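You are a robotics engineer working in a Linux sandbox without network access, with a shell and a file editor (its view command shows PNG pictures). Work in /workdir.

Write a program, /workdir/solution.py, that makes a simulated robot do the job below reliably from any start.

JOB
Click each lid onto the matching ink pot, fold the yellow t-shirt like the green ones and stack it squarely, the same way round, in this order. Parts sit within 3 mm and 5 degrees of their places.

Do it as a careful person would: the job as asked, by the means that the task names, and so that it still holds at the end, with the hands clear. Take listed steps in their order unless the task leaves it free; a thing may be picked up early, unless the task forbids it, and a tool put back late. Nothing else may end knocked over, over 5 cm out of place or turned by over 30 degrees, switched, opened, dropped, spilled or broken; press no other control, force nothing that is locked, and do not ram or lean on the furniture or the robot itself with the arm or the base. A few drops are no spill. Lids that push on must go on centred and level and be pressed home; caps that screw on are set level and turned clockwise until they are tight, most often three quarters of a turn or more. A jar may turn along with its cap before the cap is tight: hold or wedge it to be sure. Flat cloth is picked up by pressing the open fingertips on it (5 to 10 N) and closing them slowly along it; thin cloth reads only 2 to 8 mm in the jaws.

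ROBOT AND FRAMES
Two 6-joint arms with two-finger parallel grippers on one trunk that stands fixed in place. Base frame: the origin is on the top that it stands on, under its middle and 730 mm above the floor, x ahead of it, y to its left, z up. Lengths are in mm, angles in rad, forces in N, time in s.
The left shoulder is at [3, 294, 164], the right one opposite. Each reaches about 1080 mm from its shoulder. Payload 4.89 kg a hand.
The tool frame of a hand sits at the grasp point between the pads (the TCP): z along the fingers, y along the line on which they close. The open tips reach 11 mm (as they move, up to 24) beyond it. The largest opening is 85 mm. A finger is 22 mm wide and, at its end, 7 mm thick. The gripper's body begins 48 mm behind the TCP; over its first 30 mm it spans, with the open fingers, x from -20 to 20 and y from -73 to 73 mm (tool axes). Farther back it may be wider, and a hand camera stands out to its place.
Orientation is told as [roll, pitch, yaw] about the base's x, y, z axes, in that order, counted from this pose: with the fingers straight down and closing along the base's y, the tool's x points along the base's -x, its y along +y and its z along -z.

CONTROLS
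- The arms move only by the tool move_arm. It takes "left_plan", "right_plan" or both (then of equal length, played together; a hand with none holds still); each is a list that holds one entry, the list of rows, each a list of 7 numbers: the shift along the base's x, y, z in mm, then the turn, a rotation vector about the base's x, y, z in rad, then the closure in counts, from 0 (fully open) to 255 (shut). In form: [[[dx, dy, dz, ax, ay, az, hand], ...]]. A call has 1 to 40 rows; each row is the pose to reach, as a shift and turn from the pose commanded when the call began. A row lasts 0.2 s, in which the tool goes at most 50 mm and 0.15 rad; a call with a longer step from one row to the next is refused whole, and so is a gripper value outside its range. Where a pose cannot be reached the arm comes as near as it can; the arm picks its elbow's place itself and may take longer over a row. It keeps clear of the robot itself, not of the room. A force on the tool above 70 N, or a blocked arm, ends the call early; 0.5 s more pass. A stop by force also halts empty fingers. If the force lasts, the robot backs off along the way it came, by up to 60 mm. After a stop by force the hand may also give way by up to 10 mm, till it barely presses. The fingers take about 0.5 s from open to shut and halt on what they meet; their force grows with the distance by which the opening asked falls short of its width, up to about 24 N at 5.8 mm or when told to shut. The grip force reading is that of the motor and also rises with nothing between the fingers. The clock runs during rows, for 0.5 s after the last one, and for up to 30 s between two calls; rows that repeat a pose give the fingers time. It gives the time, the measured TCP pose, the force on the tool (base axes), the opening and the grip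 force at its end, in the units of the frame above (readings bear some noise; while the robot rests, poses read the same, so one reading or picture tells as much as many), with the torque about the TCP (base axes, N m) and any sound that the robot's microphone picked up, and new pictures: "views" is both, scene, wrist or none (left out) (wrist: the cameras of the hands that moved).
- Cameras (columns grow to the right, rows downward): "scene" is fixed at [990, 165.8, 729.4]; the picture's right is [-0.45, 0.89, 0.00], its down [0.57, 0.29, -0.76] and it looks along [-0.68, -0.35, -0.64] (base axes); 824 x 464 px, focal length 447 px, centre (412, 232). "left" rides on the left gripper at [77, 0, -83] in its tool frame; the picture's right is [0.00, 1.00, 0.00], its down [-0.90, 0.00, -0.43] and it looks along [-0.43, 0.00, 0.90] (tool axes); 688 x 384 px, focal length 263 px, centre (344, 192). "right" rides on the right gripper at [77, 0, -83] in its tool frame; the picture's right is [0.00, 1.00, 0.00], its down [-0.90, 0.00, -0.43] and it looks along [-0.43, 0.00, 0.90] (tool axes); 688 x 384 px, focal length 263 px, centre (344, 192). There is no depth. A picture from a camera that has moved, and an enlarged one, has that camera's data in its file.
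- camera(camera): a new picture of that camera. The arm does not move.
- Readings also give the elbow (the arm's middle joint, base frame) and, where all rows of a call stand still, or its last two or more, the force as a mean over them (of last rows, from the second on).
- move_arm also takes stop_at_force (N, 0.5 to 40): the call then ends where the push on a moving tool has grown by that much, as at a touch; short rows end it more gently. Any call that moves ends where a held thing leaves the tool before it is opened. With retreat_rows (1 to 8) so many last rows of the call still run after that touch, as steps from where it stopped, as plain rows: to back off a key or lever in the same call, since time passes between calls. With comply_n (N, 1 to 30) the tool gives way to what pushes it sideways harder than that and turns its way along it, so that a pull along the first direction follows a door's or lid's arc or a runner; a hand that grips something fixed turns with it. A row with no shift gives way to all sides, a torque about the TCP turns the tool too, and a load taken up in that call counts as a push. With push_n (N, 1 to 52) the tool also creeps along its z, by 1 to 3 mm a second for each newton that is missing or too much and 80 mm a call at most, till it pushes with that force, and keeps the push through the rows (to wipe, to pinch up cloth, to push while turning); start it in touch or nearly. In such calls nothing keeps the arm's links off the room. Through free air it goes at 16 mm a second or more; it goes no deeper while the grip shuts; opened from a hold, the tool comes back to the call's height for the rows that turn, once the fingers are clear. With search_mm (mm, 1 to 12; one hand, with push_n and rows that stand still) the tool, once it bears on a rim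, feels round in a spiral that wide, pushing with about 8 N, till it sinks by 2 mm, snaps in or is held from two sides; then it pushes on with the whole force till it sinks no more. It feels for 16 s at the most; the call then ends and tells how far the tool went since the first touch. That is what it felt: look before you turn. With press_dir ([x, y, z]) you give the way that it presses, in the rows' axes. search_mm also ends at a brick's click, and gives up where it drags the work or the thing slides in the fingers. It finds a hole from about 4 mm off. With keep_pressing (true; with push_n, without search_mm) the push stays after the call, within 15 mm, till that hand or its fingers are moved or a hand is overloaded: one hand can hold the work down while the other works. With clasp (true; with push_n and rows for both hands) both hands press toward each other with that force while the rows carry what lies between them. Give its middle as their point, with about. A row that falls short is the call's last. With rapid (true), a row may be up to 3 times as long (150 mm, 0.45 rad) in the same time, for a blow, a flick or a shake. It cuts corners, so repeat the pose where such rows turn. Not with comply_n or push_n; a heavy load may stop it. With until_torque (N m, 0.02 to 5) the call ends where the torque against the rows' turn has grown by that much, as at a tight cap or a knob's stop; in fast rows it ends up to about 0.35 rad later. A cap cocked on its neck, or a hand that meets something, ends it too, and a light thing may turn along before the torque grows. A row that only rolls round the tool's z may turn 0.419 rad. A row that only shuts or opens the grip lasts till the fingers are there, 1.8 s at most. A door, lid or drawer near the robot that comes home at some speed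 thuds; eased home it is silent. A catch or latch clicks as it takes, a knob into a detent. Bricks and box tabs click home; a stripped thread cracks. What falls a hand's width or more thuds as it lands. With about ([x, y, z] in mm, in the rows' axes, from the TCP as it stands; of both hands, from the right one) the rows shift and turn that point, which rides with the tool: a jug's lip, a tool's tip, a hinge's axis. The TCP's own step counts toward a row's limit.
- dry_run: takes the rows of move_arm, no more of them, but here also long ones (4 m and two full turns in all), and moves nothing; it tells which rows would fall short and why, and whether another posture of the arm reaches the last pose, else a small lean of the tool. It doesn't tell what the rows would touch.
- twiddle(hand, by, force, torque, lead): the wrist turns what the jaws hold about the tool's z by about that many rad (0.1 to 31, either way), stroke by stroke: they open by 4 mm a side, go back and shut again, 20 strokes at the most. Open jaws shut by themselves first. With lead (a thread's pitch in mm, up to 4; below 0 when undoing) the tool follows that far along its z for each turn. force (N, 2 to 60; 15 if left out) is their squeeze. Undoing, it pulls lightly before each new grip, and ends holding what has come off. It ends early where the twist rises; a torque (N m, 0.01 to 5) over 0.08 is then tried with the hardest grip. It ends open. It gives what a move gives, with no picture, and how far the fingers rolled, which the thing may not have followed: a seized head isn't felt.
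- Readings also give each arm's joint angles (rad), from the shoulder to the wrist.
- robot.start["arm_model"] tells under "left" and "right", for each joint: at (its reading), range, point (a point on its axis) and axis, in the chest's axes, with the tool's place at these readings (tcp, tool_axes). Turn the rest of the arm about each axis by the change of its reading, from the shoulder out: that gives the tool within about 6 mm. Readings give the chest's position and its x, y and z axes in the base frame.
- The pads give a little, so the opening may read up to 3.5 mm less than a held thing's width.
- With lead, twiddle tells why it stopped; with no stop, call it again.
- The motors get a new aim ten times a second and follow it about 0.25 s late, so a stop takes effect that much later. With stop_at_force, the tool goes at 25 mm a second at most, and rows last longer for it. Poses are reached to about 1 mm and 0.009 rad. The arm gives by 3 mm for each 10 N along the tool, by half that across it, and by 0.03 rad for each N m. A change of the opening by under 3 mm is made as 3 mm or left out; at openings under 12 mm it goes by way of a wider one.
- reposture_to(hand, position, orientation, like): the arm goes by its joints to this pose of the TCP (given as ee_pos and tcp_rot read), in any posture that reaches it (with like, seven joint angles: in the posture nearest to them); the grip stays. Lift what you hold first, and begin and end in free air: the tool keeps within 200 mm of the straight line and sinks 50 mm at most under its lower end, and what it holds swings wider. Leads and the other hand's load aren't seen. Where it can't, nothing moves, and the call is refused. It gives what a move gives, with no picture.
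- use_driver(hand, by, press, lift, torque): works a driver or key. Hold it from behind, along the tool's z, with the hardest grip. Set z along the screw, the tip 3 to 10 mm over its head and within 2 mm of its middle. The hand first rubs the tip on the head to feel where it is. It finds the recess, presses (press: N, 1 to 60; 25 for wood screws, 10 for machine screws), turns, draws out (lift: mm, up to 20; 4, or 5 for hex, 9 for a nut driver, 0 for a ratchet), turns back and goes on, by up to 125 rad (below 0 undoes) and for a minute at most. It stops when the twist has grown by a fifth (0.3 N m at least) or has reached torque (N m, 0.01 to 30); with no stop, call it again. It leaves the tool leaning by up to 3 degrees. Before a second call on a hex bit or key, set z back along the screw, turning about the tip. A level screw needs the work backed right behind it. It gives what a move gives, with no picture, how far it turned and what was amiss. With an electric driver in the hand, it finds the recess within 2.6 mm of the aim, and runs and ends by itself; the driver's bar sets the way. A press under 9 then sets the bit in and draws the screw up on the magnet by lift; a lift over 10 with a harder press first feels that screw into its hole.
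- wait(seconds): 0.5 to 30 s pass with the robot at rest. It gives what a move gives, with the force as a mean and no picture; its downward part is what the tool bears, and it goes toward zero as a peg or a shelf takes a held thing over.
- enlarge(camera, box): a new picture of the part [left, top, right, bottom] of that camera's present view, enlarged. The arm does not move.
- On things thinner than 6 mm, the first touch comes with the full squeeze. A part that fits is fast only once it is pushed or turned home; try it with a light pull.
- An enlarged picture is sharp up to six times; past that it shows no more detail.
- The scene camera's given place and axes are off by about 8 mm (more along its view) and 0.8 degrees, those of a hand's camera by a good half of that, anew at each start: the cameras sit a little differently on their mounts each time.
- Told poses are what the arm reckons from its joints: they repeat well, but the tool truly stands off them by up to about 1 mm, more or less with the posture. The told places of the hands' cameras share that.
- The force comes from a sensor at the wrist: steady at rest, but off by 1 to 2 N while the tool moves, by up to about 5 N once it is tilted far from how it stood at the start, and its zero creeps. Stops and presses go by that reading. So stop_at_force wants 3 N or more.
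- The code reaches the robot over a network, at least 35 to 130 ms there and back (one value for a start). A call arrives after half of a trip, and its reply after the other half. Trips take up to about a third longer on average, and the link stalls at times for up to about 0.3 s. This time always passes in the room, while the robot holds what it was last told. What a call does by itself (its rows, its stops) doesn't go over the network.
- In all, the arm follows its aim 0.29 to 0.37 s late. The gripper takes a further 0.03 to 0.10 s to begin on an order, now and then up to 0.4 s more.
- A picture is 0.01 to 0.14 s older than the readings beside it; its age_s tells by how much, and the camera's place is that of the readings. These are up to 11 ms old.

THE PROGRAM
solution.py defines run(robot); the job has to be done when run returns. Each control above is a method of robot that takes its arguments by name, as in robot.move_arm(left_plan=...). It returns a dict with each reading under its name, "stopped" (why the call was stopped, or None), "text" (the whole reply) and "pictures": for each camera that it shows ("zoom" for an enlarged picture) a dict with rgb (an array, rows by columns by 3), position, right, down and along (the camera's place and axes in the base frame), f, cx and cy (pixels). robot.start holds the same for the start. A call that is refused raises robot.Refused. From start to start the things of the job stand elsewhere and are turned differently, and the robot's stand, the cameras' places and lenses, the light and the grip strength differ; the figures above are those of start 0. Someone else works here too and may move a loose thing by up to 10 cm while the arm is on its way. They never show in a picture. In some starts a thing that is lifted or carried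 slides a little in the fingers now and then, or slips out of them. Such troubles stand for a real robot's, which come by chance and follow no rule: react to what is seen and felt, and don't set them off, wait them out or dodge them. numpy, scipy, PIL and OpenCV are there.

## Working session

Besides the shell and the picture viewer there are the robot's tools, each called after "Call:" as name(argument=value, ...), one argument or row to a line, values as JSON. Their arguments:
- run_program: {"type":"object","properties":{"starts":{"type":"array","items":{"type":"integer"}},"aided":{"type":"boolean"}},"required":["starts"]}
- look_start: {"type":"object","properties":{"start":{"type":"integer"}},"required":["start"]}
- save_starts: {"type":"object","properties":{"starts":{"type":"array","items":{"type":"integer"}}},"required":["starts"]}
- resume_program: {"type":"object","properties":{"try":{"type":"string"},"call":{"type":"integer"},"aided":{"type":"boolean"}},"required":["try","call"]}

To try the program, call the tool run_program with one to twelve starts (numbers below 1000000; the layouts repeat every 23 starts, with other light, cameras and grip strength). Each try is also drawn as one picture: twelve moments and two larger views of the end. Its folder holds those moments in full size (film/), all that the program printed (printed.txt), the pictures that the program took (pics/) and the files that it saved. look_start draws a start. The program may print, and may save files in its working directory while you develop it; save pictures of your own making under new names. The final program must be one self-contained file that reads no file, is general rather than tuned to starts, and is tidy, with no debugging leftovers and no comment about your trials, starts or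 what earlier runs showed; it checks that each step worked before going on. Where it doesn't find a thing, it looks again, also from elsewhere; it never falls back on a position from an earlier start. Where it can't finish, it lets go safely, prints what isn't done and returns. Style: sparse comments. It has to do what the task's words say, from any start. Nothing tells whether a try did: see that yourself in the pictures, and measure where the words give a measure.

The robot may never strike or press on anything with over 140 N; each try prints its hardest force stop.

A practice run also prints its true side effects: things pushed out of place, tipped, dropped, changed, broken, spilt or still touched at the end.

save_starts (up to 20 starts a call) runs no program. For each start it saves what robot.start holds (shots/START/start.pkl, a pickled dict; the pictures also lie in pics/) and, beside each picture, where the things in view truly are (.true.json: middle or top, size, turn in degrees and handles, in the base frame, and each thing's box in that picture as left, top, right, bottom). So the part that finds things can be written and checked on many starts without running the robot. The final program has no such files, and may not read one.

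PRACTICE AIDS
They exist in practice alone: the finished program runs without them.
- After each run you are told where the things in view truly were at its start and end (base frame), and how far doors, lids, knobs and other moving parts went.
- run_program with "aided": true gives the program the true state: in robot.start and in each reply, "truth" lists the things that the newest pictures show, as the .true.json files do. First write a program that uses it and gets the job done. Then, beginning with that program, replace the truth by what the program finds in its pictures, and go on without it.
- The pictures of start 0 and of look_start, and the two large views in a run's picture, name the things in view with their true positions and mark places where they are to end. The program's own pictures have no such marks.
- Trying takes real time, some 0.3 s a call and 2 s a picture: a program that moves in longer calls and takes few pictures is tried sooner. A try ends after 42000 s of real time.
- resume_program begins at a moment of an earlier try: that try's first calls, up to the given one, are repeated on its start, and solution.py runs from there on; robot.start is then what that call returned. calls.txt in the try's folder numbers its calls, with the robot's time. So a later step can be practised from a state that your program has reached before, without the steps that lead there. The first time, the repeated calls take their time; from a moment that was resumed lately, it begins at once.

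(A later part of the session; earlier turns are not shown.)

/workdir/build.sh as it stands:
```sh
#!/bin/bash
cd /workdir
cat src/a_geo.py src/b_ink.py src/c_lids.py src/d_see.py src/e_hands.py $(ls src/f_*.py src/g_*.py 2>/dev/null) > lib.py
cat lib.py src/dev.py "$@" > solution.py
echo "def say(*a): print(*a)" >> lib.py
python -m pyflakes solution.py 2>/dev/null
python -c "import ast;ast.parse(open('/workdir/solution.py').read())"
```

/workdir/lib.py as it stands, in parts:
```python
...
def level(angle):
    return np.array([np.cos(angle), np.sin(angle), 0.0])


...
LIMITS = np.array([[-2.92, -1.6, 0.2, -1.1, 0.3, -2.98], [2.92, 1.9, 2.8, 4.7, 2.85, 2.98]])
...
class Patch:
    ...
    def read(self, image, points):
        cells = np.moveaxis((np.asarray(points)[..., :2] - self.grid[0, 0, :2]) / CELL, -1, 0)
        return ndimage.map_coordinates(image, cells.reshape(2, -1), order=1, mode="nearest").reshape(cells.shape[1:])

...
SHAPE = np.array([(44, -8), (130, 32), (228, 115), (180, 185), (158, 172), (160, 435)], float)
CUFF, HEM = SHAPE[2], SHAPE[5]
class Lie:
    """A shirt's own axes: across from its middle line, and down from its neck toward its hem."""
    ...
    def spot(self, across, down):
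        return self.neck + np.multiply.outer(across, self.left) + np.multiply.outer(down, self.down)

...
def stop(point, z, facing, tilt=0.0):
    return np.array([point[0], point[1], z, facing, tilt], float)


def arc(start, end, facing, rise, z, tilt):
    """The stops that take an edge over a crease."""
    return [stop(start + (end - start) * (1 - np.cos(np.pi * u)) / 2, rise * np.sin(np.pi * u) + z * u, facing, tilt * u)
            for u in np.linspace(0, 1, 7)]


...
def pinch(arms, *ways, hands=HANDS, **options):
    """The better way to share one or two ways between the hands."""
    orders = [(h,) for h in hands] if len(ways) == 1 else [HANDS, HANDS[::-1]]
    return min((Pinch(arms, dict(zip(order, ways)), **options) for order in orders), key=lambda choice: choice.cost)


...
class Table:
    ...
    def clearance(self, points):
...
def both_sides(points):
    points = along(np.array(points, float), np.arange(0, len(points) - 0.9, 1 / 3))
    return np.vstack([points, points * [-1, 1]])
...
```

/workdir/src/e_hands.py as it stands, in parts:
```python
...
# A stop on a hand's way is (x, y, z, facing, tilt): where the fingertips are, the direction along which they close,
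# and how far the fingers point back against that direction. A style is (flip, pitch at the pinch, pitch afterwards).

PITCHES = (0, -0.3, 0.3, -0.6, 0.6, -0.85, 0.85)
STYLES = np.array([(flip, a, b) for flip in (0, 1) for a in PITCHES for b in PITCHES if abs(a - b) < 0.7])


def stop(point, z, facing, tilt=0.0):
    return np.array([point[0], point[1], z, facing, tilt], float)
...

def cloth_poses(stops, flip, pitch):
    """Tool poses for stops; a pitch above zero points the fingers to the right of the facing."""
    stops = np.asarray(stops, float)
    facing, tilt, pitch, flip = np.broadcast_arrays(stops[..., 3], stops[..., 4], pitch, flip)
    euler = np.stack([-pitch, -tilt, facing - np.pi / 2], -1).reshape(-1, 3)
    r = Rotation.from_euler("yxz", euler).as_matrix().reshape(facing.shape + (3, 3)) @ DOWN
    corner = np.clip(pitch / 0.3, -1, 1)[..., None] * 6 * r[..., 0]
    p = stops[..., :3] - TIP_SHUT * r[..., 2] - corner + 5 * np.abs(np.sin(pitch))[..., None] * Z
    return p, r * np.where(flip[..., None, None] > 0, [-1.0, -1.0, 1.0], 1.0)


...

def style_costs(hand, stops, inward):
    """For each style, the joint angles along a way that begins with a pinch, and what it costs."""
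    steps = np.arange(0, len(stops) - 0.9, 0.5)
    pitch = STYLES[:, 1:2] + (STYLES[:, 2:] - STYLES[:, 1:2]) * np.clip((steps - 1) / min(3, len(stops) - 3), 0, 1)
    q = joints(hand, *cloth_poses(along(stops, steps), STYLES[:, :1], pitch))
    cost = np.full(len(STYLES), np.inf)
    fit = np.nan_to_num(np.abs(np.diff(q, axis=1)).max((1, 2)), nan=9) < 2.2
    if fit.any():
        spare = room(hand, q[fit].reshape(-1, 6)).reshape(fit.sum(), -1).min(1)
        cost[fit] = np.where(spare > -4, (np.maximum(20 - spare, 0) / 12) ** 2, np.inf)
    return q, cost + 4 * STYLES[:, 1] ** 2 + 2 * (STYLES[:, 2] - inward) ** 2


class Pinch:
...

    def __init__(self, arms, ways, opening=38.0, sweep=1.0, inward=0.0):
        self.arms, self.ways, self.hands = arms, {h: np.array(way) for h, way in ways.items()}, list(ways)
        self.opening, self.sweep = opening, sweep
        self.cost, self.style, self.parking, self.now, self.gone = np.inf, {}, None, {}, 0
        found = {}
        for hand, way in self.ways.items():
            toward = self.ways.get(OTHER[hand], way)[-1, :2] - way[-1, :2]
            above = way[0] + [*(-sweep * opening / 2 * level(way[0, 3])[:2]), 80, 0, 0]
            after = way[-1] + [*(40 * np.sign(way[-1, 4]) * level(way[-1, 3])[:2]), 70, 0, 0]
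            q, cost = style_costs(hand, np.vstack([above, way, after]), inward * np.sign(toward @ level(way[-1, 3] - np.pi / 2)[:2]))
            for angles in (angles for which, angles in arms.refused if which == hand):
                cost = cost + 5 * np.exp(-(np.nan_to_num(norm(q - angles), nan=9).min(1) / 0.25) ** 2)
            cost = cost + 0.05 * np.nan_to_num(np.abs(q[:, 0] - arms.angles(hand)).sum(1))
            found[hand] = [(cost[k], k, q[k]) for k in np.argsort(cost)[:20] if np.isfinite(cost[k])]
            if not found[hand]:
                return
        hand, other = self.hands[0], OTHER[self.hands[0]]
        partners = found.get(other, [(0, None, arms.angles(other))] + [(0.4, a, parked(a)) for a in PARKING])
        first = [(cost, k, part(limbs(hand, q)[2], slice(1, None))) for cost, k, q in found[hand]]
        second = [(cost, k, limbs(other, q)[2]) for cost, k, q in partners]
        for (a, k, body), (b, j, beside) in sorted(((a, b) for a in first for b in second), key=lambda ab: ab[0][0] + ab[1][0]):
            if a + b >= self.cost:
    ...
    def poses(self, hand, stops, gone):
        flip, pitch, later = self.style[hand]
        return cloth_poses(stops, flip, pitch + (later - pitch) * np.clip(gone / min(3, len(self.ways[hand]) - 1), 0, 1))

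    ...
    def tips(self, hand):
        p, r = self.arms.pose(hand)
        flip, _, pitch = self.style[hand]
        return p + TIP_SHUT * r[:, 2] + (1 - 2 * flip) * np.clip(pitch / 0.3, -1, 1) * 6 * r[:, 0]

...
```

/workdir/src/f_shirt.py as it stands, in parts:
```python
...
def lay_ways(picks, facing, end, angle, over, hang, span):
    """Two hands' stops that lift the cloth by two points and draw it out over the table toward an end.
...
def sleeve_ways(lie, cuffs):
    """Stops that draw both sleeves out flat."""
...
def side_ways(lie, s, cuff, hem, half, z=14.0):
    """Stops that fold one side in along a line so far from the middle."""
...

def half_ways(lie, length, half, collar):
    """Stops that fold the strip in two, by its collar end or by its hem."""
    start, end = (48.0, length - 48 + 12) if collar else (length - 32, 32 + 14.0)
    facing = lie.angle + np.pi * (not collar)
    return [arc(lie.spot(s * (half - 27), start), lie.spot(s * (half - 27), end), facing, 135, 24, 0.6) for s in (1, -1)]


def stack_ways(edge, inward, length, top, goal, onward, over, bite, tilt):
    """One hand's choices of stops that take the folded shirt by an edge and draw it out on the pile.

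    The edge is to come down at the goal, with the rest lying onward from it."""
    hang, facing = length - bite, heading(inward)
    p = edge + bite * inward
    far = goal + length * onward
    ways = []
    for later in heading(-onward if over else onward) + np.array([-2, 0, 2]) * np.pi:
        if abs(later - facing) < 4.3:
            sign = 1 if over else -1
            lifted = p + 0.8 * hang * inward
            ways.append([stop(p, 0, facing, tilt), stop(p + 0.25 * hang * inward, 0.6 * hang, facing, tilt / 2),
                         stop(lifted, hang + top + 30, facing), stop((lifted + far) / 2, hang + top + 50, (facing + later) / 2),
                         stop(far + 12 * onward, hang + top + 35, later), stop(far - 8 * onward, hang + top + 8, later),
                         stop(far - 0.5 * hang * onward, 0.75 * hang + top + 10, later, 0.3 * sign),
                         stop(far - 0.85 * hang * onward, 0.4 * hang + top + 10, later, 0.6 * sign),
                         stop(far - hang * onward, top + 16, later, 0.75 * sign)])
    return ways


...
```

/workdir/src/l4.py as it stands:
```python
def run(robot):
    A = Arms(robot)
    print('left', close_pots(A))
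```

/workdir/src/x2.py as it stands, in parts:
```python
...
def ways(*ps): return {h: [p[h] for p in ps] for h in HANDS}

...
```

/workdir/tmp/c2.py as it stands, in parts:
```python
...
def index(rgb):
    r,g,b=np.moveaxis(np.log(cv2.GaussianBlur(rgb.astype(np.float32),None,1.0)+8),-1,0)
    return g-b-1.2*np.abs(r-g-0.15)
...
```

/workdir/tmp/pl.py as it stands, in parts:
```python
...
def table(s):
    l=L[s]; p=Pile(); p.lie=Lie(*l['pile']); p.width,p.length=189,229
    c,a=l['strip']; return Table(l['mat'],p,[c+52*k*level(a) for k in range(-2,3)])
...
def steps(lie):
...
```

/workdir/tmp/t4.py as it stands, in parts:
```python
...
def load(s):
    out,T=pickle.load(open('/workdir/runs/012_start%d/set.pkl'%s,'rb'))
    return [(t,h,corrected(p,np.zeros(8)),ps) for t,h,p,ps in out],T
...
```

View /workdir/tmp/a.png

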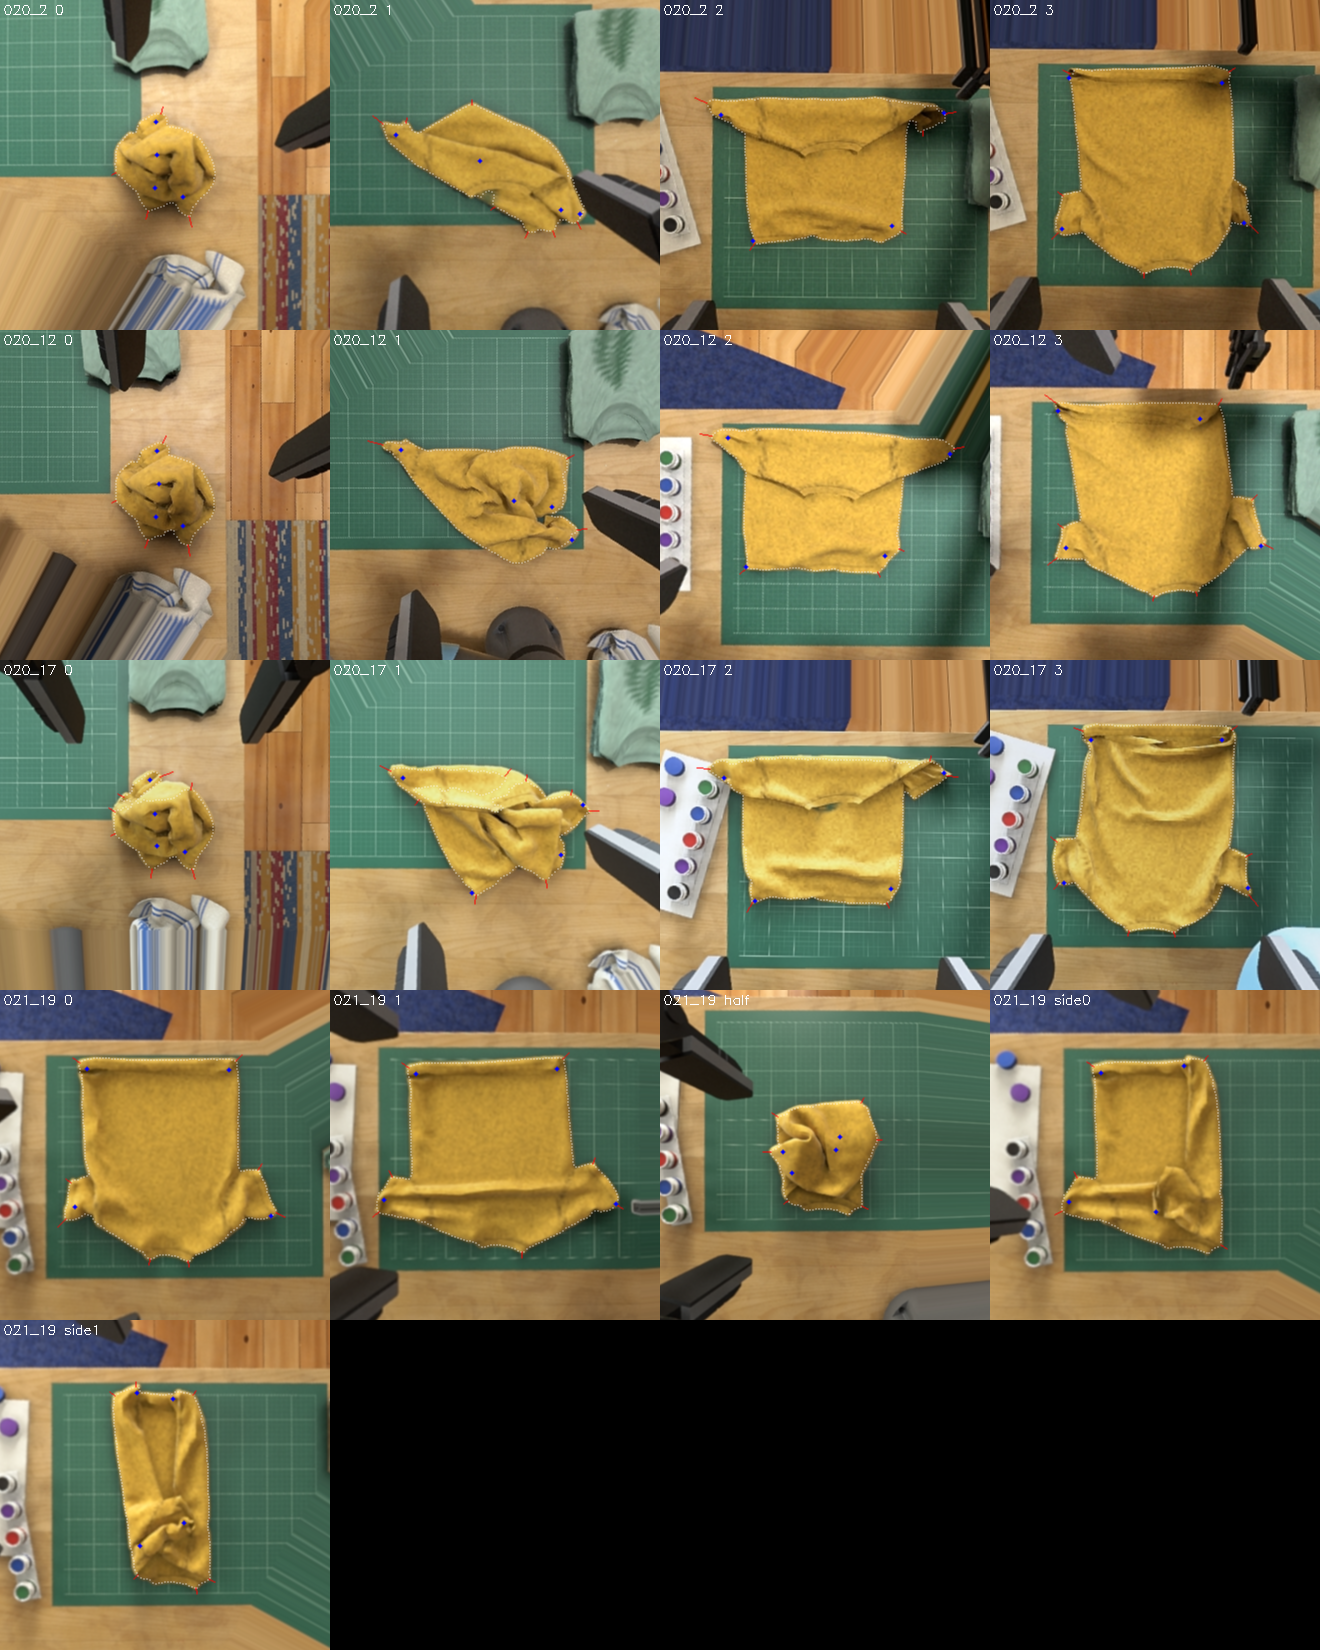

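```bash
cd /workdir/tmp && cat > fm.py <<'EOF'
from pl import *
def half(lie,tilt,gap=66,end=46):
    return [arc(lie.spot(s*gap,403.),lie.spot(s*gap,float(end)),lie.angle+np.pi,135,24,tilt) for s in (1,-1)]
f=lambda v:'%2.0f'%v if v<99 else ' -'
s=int(sys.argv[1]); T=table(s); shape=both_sides(np.vstack([SHAPE,[0,435]]))
print('layout',s,L[s]['mat'][0][:2].round(),np.degrees(T.axes.angle).round())
for a in range(0,360,15):
    angle=T.axes.angle+np.radians(a); out=[]
    for u in np.arange(-120,181,60.):
        for v in np.arange(-200,61,40.):
            lie=Lie(T.axes.spot(u,v)-215*level(angle),angle)
            if T.clearance(lie.spot(*shape.T)).min()<0: continue
            c=pinch(A,*half(lie,0.3),inward=0.3).cost
            if c<12: out.append((c,u,v,lie))
    out.sort(key=lambda o:o[0])
    line=''
    for c,u,v,lie in out[:3]:
        st=steps(lie)
        line+='  (%4d,%4d) h.3=%s sl%s sd%s/%s h.6=%s lay%s |'%(*lie.neck[:2],f(c),f(st[0]),f(st[1]),f(st[2]),f(st[3]),f(st[5]))
    if out: print('%3d n=%2d'%(a,len(out)),line,flush=True)
EOF
(time python fm.py 2 > o1.txt) 2>&1 | grep real & (python fm.py 0 > o2.txt); wait; cat o1.txt o2.txt; python -c "
import pickle,numpy as np
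L=pickle.load(open('layouts.pkl','rb'))
for s in range(23): l=L[s]; print(s,l['mat'][0][:2].round(),round(np.degrees(l['mat'][1])),np.round(l['pile'][0][:2]),round(np.degrees(l['pile'][1])),end=' ; ')"
```

```text
real	0m26.714s
layout 2 [ 512. -250.] 1.0
  0 n= 7   ( 255,-192) h.3= 2 sl 0 sd -/ 2 h.6= - lay 0 |  ( 295,-191) h.3= 2 sl 0 sd 6/ 4 h.6= 4 lay 1 |  ( 215,-192) h.3= 3 sl 0 sd 1/ 2 h.6=11 lay 0 |
 15 n= 1   ( 223,-248) h.3= 9 sl 0 sd 0/ 1 h.6= - lay 0 |
150 n= 7   ( 538,-296) h.3= 2 sl 1 sd -/ 5 h.6= 3 lay - |  ( 578,-296) h.3= 2 sl 0 sd 2/ 2 h.6= - lay - |  ( 618,-296) h.3= 2 sl 0 sd 6/ 0 h.6= - lay - |
165 n= 7   ( 719,-243) h.3= 2 sl 0 sd 1/ 0 h.6= - lay - |  ( 639,-244) h.3= 2 sl 0 sd -/ 1 h.6= 2 lay - |  ( 679,-243) h.3= 2 sl 0 sd 2/ 1 h.6= 2 lay - |
180 n= 3   ( 725,-187) h.3= 1 sl 0 sd 1/ 1 h.6= 1 lay - |  ( 685,-187) h.3= 2 sl 0 sd 3/ 1 h.6= 2 lay 8 |  ( 645,-188) h.3= 3 sl 0 sd 3/ 2 h.6= 3 lay - |
195 n= 2   ( 718,-191) h.3= 2 sl 0 sd -/ - h.6= 2 lay - |  ( 678,-192) h.3= 4 sl 0 sd -/ 5 h.6= 4 lay - |
210 n= 1   ( 696,-140) h.3= 3 sl 0 sd -/ - h.6= 3 lay - |
240 n= 1   ( 576,  -2) h.3= 5 sl 0 sd 1/ 1 h.6= 5 lay - |
255 n= 3   ( 564,  18) h.3= 2 sl 0 sd 0/ 0 h.6= 2 lay - |  ( 484,  17) h.3= 4 sl 0 sd 1/ 2 h.6= 4 lay - |  ( 444,  17) h.3= 8 sl 0 sd 1/ 4 h.6= 8 lay - |
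270 n= 3   ( 468,  24) h.3= 4 sl 0 sd 0/ 0 h.6= 4 lay - |  ( 388,  24) h.3= 7 sl 0 sd 1/ 4 h.6= 7 lay - |  ( 348,  23) h.3= 8 sl 0 sd 5/ - h.6= 8 lay - |
285 n= 1   ( 373,  16) h.3= 6 sl 0 sd 0/ 1 h.6= 6 lay - |
300 n= 1   ( 241,  -6) h.3= 2 sl 1 sd 3/ - h.6= 4 lay - |
315 n= 2   ( 197, -40) h.3= 1 sl - sd 9/ - h.6= 6 lay - |  ( 157, -41) h.3= 1 sl - sd -/ - h.6= - lay - |
330 n= 2   ( 163, -85) h.3= 1 sl - sd 3/ - h.6= 4 lay 2 |  ( 203, -85) h.3= 1 sl - sd 4/ - h.6= 5 lay - |
345 n= 8   ( 142,-137) h.3= 2 sl 8 sd 2/ 5 h.6= 3 lay 1 |  ( 182,-137) h.3= 2 sl 3 sd 2/ - h.6= 2 lay 1 |  ( 222,-136) h.3= 2 sl 1 sd 1/ 3 h.6= 2 lay 2 |
layout 0 [ 354. -270.] 0.0
  0 n= 1   ( 139,-210) h.3= 8 sl 1 sd 5/ 4 h.6= - lay 1 |
150 n= 3   ( 540,-317) h.3= 2 sl 0 sd -/ - h.6= 3 lay - |  ( 500,-317) h.3= 3 sl 1 sd -/ - h.6= 4 lay - |  ( 460,-317) h.3= 4 sl 3 sd -/ - h.6= 4 lay 5 |
165 n= 1   ( 561,-265) h.3= 3 sl 0 sd -/ - h.6= 3 lay - |
270 n= 1   ( 354,   5) h.3=11 sl 0 sd 5/ - h.6=10 lay - |
315 n= 2   ( 161, -57) h.3= 2 sl - sd -/ - h.6= - lay - |  ( 121, -57) h.3= 6 sl - sd -/ - h.6= - lay - |
0 [ 354. -270.] 90 [ 463. -613.] -3 ; 1 [ 464. -280.] 90 [ 564. -623.] -7 ; 2 [ 512. -250.] 91 [ 611. -579.] 3 ; 3 [ 375. -238.] 89 [ 481. -642.] 2 ; 4 [ 570. -252.] 90 [ 671. -627.] 4 ; 5 [ 439. -128.] 135 [ 735. -296.] 45 ; 6 [ 586. -279.] 90 [ 663. -622.] 7 ; 7 [ 537. -298.] 90 [ 613. -605.] -1 ; 8 [ 571. -259.] 90 [ 663. -575.] 2 ; 9 [ 579. -267.] 90 [ 674. -610.] 0 ; 10 [ 376. -257.] 91 [ 473. -608.] 2 ; 11 [ 469. -254.] 90 [ 560. -557.] 4 ; 12 [ 494. -251.] 90 [ 569. -590.] 3 ; 13 [ 534. -256.] 90 [ 610. -588.] 4 ; 14 [ 556. -266.] 91 [ 666. -616.] 8 ; 15 [396. -68.] 136 [ 684. -250.] 46 ; 16 [453. -65.] 136 [ 744. -221.] 52 ; 17 [ 568. -268.] 90 [ 663. -640.] -1 ; 18 [ 574. -262.] 90 [ 670.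 -632.] 0 ; 19 [ 473. -264.] 90 [ 559. -629.] 5 ; 20 [ 412. -266.] 90 [ 513. -621.] -3 ; 21 [ 572. -248.] 90 [ 670. -615.] -2 ; 22 [ 565. -264.] 89 [ 660. -610.] 0 ; 
```

```bash
cd /workdir && python - <<'EOF'
import re
p='src/e_hands.py'; s=open(p).read()
s=s.replace('''# and how far the fingers point back against that direction. A style is (flip, pitch at the pinch, pitch afterwards).

PITCHES = (0, -0.3, 0.3, -0.6, 0.6, -0.85, 0.85)
STYLES = np.array([(flip, a, b) for flip in (0, 1) for a in PITCHES for b in PITCHES if abs(a - b) < 0.7])
''','''# and how far the fingers point back against that direction.
# A style is (flip, pitch at the pinch, pitch afterwards, share of the tilt that is made).

LEANS = (0, -0.3, 0.3, -0.6, 0.6, -0.85, 0.85)
STYLES = np.array([(flip, a, b, share) for flip in (0, 1) for a in LEANS for b in LEANS for share in (1, 0.5, 0, -0.5)
                   if abs(a - b) < 0.7])
''')
s=s.replace('''def cloth_poses(stops, flip, pitch):''','''def cloth_poses(stops, flip, pitch, share):''')
s=s.replace('''np.broadcast_arrays(stops[..., 3], stops[..., 4], pitch, flip)''','''np.broadcast_arrays(stops[..., 3], stops[..., 4] * share, pitch, flip)''')
s=s.replace('''def style_costs(hand, stops, inward):''','''def style_costs(hand, stops, inward, strict):''')
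s=s.replace('''(STYLES[:, 2:] - STYLES[:, 1:2])''','''(STYLES[:, 2:3] - STYLES[:, 1:2])''')
s=s.replace('''STYLES[:, :1], pitch))
    cost = np.full(len(STYLES), np.inf)
    fit = np.nan_to_num(np.abs(np.diff(q, axis=1)).max((1, 2)), nan=9) < 2.2
''','''STYLES[:, :1], pitch, STYLES[:, 3:]))
    wish = 4 * STYLES[:, 1] ** 2 + 2 * (STYLES[:, 2] - inward) ** 2 + strict * (1 - STYLES[:, 3]) ** 2
    cost = np.full(len(STYLES), np.inf)
    fit = (np.nan_to_num(np.abs(np.diff(q, axis=1)).max((1, 2)), nan=9) < 2.2) & (wish < 12)
    fit &= (np.minimum(q - LIMITS[0], LIMITS[1] - q) > -0.02).all((1, 2))
''')
s=s.replace('''    return q, cost + 4 * STYLES[:, 1] ** 2 + 2 * (STYLES[:, 2] - inward) ** 2''','''    return q, cost + wish''')
s=s.replace('''opening=38.0, sweep=1.0, inward=0.0):''','''opening=38.0, sweep=1.0, inward=0.0, strict=2.0):''')
s=s.replace('''            q, cost = style_costs(hand, np.vstack([above, way, after]), inward * np.sign(toward @ level(way[-1, 3] - np.pi / 2)[:2]))''','''            side = np.sign(toward @ level(way[-1, 3] - np.pi / 2)[:2])
            q, cost = style_costs(hand, np.vstack([above, way, after]), inward * side, strict)''')
s=s.replace('np.argsort(cost)[:20]','np.argsort(cost)[:36]')
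s=s.replace('''        flip, pitch, later = self.style[hand]
        return cloth_poses(stops, flip, pitch + (later - pitch) * np.clip(gone / min(3, len(self.ways[hand]) - 1), 0, 1))''','''        flip, pitch, later, share = self.style[hand]
        pitch = pitch + (later - pitch) * np.clip(gone / min(3, len(self.ways[hand]) - 1), 0, 1)
        return cloth_poses(stops, flip, pitch, share)''')
s=s.replace('flip, _, pitch = self.style[hand]','flip, _, pitch, _ = self.style[hand]')
open(p,'w').write(s)
EOF
grep -n PITCHES src/[a-g]_*.py; ./build.sh src/l4.py; cd tmp; sed -i 's/half(lie,0.3),inward=0.3/half(lie,0.6),inward=0.3/; s/if c<12/if c<7/; s/range(0,360,15)/eval(sys.argv[2])/; s/h.3=%s sl%s sd%s\/%s h.6=%s lay%s/h=%s sl%s sd%s\/%s hc=%s lay%s/; s/f(st\[3\])/f(st[4])/' fm.py; (time python fm.py 2 "[-30,-15,0,15,150,165,180,255,270]" > o1.txt) 2>&1 | grep real & (python fm.py 0 "range(0,360,15)"> o2.txt); wait; cat o1.txt o2.txt
```

```text
src/c_lids.py:6:PITCHES = (0.0, 0.25, 0.5, 0.75)
src/c_lids.py:164:            for pitch in PITCHES:
real	1m15.439s
layout 2 [ 512. -250.] 1.0
-30 n= 2   ( 163, -85) h= 2 sl - sd 2/ - hc= 2 lay 1 |  ( 203, -85) h= 2 sl13 sd 1/ - hc= 2 lay 1 |
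-15 n= 8   ( 222,-136) h= 2 sl 1 sd 1/ 3 hc= 2 lay 1 |  ( 182,-137) h= 2 sl 3 sd 1/ - hc= 3 lay 1 |  ( 223,-196) h= 3 sl 1 sd 1/ - hc= 3 lay 1 |
  0 n= 8   ( 255,-192) h= 3 sl 0 sd 1/ 2 hc= 2 lay 0 |  ( 295,-191) h= 3 sl 0 sd 1/ 4 hc= 1 lay 1 |  ( 215,-192) h= 3 sl 0 sd 1/ 2 hc= 2 lay 0 |
 15 n= 3   ( 263,-247) h= 4 sl 0 sd 1/ 2 hc= 1 lay 0 |  ( 223,-248) h= 5 sl 0 sd 0/ 1 hc= 2 lay 0 |  ( 264,-307) h= 5 sl 0 sd 1/ - hc= 2 lay 1 |
150 n= 9   ( 538,-296) h= 2 sl 1 sd -/ 1 hc= 2 lay - |  ( 578,-296) h= 2 sl 0 sd 2/ 1 hc= 2 lay - |  ( 618,-296) h= 3 sl 0 sd 6/ 0 hc= 2 lay - |
165 n= 8   ( 719,-243) h= 2 sl 0 sd 1/ 0 hc= 2 lay - |  ( 639,-244) h= 2 sl 0 sd -/ 1 hc= 2 lay - |  ( 679,-243) h= 2 sl 0 sd 2/ 1 hc= 2 lay - |
180 n= 3   ( 725,-187) h= 1 sl 0 sd 1/ 1 hc= 3 lay - |  ( 685,-187) h= 2 sl 0 sd 3/ 1 hc= 3 lay 8 |  ( 645,-188) h= 3 sl 0 sd 3/ 1 hc= 4 lay 6 |
255 n= 1   ( 564,  18) h= 2 sl 0 sd 0/ 0 hc= 4 lay 4 |
270 n= 1   ( 468,  24) h= 4 sl 0 sd 0/ 0 hc= 6 lay 6 |
layout 0 [ 354. -270.] 0.0
105 n= 1   ( 409,-417) h= 6 sl - sd -/ 1 hc= - lay - |
120 n= 1   ( 461,-456) h= 7 sl11 sd 7/ 1 hc= - lay - |
135 n= 2   ( 506,-422) h= 6 sl 1 sd -/ 2 hc= 2 lay - |  ( 466,-422) h= 6 sl 3 sd -/ 3 hc= 2 lay - |
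150 n= 3   ( 540,-317) h= 3 sl 0 sd -/ 2 hc= 2 lay - |  ( 500,-317) h= 4 sl 1 sd -/ 1 hc= 2 lay - |  ( 460,-317) h= 4 sl 3 sd -/ 3 hc= 2 lay 5 |
165 n= 2   ( 561,-265) h= 3 sl 0 sd -/ 2 hc= 3 lay10 |  ( 521,-265) h= 6 sl 0 sd -/ 3 hc= 4 lay12 |
300 n= 1   ( 126, -23) h= 6 sl 1 sd 5/ - hc= 7 lay - |
315 n= 3   ( 161, -57) h= 2 sl - sd 5/ - hc= 4 lay 3 |  ( 121, -57) h= 6 sl - sd -/ - hc= 4 lay 4 |  (  81, -57) h= 7 sl11 sd 5/ - hc= 4 lay - |
```

```bash
cd /workdir && python - <<'EOF'
p='src/f_shirt.py'; s=open(p).read()
a=s.index('def half_ways'); b=s.index('def stack_ways')
s=s[:a]+'''def half_ways(lie, length, half, slide):
    """Stops that take the strip by its hem, draw it on by some mm, and fold it in two."""
    ways = []
    for s in (1, -1):
        pick, start, end = (lie.spot(s * (half - 27), down) for down in (length - 32, length - 32 + slide, 46 + slide))
        way = arc(start, end, lie.angle + np.pi, 135, 24, 0.6)
        ways.append([stop(pick, 0, way[0][3]), way[0] + [0, 0, 14, 0, 0], *way[1:]] if slide else way)
    return ways


'''+s[b:]
open(p,'w').write(s)
EOF
./build.sh src/l4.py; cd tmp; cat > fm.py <<'EOF'
from pl import *
f=lambda v:'%2.0f'%v if v<99 else ' -'
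def steps(lie):
    cuffs={s:lie.spot(s*200,110) for s in (1,-1)}
    out=[pinch(A,*sleeve_ways(lie,cuffs)).cost]
    out+=[pinch(A,*side_ways(lie,s,lie.spot(s*CUFF[0],CUFF[1]),lie.spot(s*HEM[0],HEM[1]),93)).cost for s in (1,-1)]
    out+=[pinch(A,*half_ways(lie,435,93,c),inward=0.3).cost for c in (0,60,120)]
    picks=[lie.spot(s*144,200.) for s in (1,-1)]
    w=lay_ways(picks,lie.angle,lie.spot(0,405.),lie.angle,True,405,288)
    out.append(pinch(A,*[x[3:] for x in w],inward=0.3).cost)
    return out
shape=both_sides(np.vstack([SHAPE,[0,435]]))
for s in eval(sys.argv[1]):
  T=table(s)
  print('layout',s,L[s]['mat'][0][:2].round(),np.degrees(T.axes.angle).round())
  for a in eval(sys.argv[2]):
    angle=T.axes.angle+np.radians(a); line=''
    for u in np.arange(-20,141,40.):
        ok=[]
        for v in np.arange(60,-200,-10.):
            lie=Lie(T.axes.spot(u,v)-215*level(angle),angle)
            if T.clearance(lie.spot(*shape.T)).min()>=5 and lie.neck[0]<270: ok.append(lie)
        if ok:
            lie=ok[0]; line+=' (%4d,%4d) sl%s sd%s/%s h%s/%s/%s lay%s |'%(*lie.neck[:2],*map(f,steps(lie)))
    print('%3d'%a,line,flush=True)
EOF
python fm.py "[0,3,20]" "[-15,-7,0,7,15]" > o1.txt & python fm.py "[5,15,16,9]" "[-15,0,15]"> o2.txt; wait; cat o1.txt o2.txt
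```

```text
layout 0 [ 354. -270.] 0.0
-15  ( 136,-194) sl 5 sd 3/ - h 5/ 4/ 3 lay 2 | ( 136,-154) sl 7 sd 2/ - h 2/ 2/ 3 lay 1 |
 -7  ( 140,-223) sl 2 sd 2/ - h10/ 6/ 4 lay 2 | ( 140,-183) sl 3 sd 2/ - h 5/ 3/ 3 lay 1 |
  0  ( 159,-290) sl 1 sd 3/ - h -/ 7/ 4 lay 4 | ( 159,-250) sl 1 sd 2/ - h11/ 5/ 3 lay 2 | ( 159,-210) sl 1 sd 1/ 1 h 8/ 4/ 3 lay 1 |
  7  ( 140,-276) sl 1 sd 2/ - h -/ 7/ 4 lay 5 | ( 140,-236) sl 1 sd 1/ 1 h -/ 5/ 3 lay 2 |
 15  ( 136,-305) sl 1 sd 1/ 1 h -/10/ 5 lay - | ( 136,-265) sl 1 sd 1/ 1 h -/ 9/ 4 lay 5 |
layout 3 [ 375. -238.] -1.0
-15  ( 157,-199) sl 4 sd 3/ - h 5/ 4/ 3 lay 2 | ( 158,-159) sl 5 sd 2/ - h 2/ 2/ 3 lay 1 |
 -7  ( 171,-229) sl 1 sd 2/ - h 8/ 4/ 3 lay 2 | ( 171,-189) sl 1 sd 1/ - h 4/ 3/ 3 lay 1 |
  0  ( 179,-255) sl 1 sd 2/ - h -/ 4/ 3 lay 1 | ( 179,-215) sl 1 sd 1/ 5 h 5/ 4/ 3 lay 1 |
  7  ( 170,-281) sl 1 sd 1/ - h -/ 5/ 3 lay 2 | ( 171,-241) sl 1 sd 1/ 3 h 9/ 5/ 3 lay 1 |
 15  ( 156,-310) sl 1 sd 1/ 2 h -/ 9/ 4 lay - | ( 156,-270) sl 1 sd 1/ 1 h -/ 6/ 4 lay 2 | ( 157,-230) sl 1 sd 0/ 0 h 9/ 5/ 3 lay 1 |
layout 20 [ 412. -266.] 0.0
-15  ( 194,-230) sl 1 sd 2/ - h 7/ 4/ 4 lay 2 | ( 194,-190) sl 2 sd 2/ - h 3/ 3/ 3 lay 2 | ( 194,-150) sl 2 sd 1/ - h 2/ 3/ 2 lay 1 |
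 -7  ( 198,-259) sl 1 sd 2/ - h 8/ 4/ 3 lay 1 | ( 198,-219) sl 1 sd 1/ - h 4/ 3/ 3 lay 1 | ( 198,-179) sl 1 sd 1/ 4 h 3/ 3/ 2 lay 0 |
  0  ( 217,-286) sl 0 sd 2/ - h 7/ 4/ 3 lay 1 | ( 217,-246) sl 0 sd 1/ - h 5/ 3/ 2 lay 1 | ( 217,-206) sl 0 sd 1/ 2 h 4/ 3/ 2 lay 0 |
  7  ( 198,-312) sl 0 sd 1/ - h -/ 5/ 3 lay 2 | ( 198,-272) sl 0 sd 1/ - h 8/ 5/ 3 lay 1 | ( 198,-232) sl 0 sd 1/ 2 h 5/ 4/ 2 lay 0 |
 15  ( 194,-341) sl 0 sd 1/ - h -/ -/ 4 lay 4 | ( 194,-301) sl 0 sd 1/ 4 h13/ 5/ 3 lay 1 | ( 194,-261) sl 0 sd 0/ 1 h 9/ 4/ 2 lay 0 |
layout 5 [ 439. -128.] 45.0
-15  ( 217,-242) sl 0 sd 0/ 0 h 7/ 4/ 2 lay 0 | ( 146,-256) sl 0 sd 0/ 0 h -/ -/ 5 lay 3 |
  0  ( 265,-329) sl 0 sd 0/ 0 h -/ 7/ 2 lay 1 | ( 265,-272) sl 0 sd 0/ 0 h 7/ 4/ 2 lay 1 | ( 209,-272) sl 1 sd 0/ 0 h 8/ 6/ 2 lay 1 |
 15  ( 267,-406) sl 4 sd 1/ 0 h -/11/ 5 lay - | ( 267,-349) sl 2 sd 0/ 0 h11/ 6/ 4 lay - |
layout 15 [396. -68.] 46.0
-15  ( 182,-178) sl 1 sd 0/ 0 h 8/ 4/ 2 lay 2 |
  0  ( 267,-228) sl 0 sd 0/ 0 h 5/ 2/ 1 lay 1 | ( 238,-201) sl 0 sd 0/ 0 h 5/ 2/ 1 lay 1 | ( 209,-173) sl 1 sd 1/ 0 h 6/ 2/ 1 lay 2 |
 15  ( 263,-312) sl 2 sd 0/ 0 h 9/ 5/ 2 lay 2 | ( 255,-263) sl 3 sd 1/ 0 h 6/ 3/ 2 lay 2 | ( 234,-228) sl 9 sd 3/ 0 h 5/ 3/ 2 lay 1 |
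layout 16 [453. -65.] 46.0
-15  ( 247,-169) sl 0 sd 0/ 0 h 4/ 2/ 1 lay 1 | ( 219,-141) sl 1 sd 0/ 0 h 5/ 2/ 1 lay 0 |
  0  ( 269,-284) sl 0 sd 0/ 0 h 8/ 4/ 1 lay 1 | ( 268,-227) sl 0 sd 0/ 0 h 5/ 2/ 1 lay 1 | ( 267,-171) sl 0 sd 0/ 0 h 3/ 2/ 1 lay 1 |
 15  ( 266,-367) sl 2 sd 0/ 0 h14/ 9/ 5 lay - | ( 265,-311) sl 2 sd 0/ 0 h 9/ 5/ 2 lay 2 | ( 264,-254) sl 2 sd 0/ 0 h 6/ 3/ 2 lay 1 | ( 263,-198) sl 1 sd 1/ 0 h 4/ 2/ 1 lay 1 |
layout 9 [ 579. -267.] 0.0
-15  ( 261,-191) sl 0 sd 1/ - h 3/ 3/ 5 lay 1 | ( 261,-151) sl 0 sd 1/ 1 h 2/ 2/ 2 lay 1 |
  0  ( 264,-287) sl 0 sd 2/ - h 4/ 3/ 2 lay 1 | ( 264,-247) sl 0 sd 2/ - h 4/ 3/ 2 lay 1 | ( 264,-207) sl 0 sd 1/ - h 3/ 2/ 2 lay 1 |
 15  ( 261,-342) sl 0 sd 2/ - h10/ 5/ 2 lay 1 | ( 261,-302) sl 0 sd 1/ - h 5/ 3/ 2 lay 1 | ( 261,-262) sl 0 sd 1/ 4 h 4/ 2/ 1 lay 0 |
```

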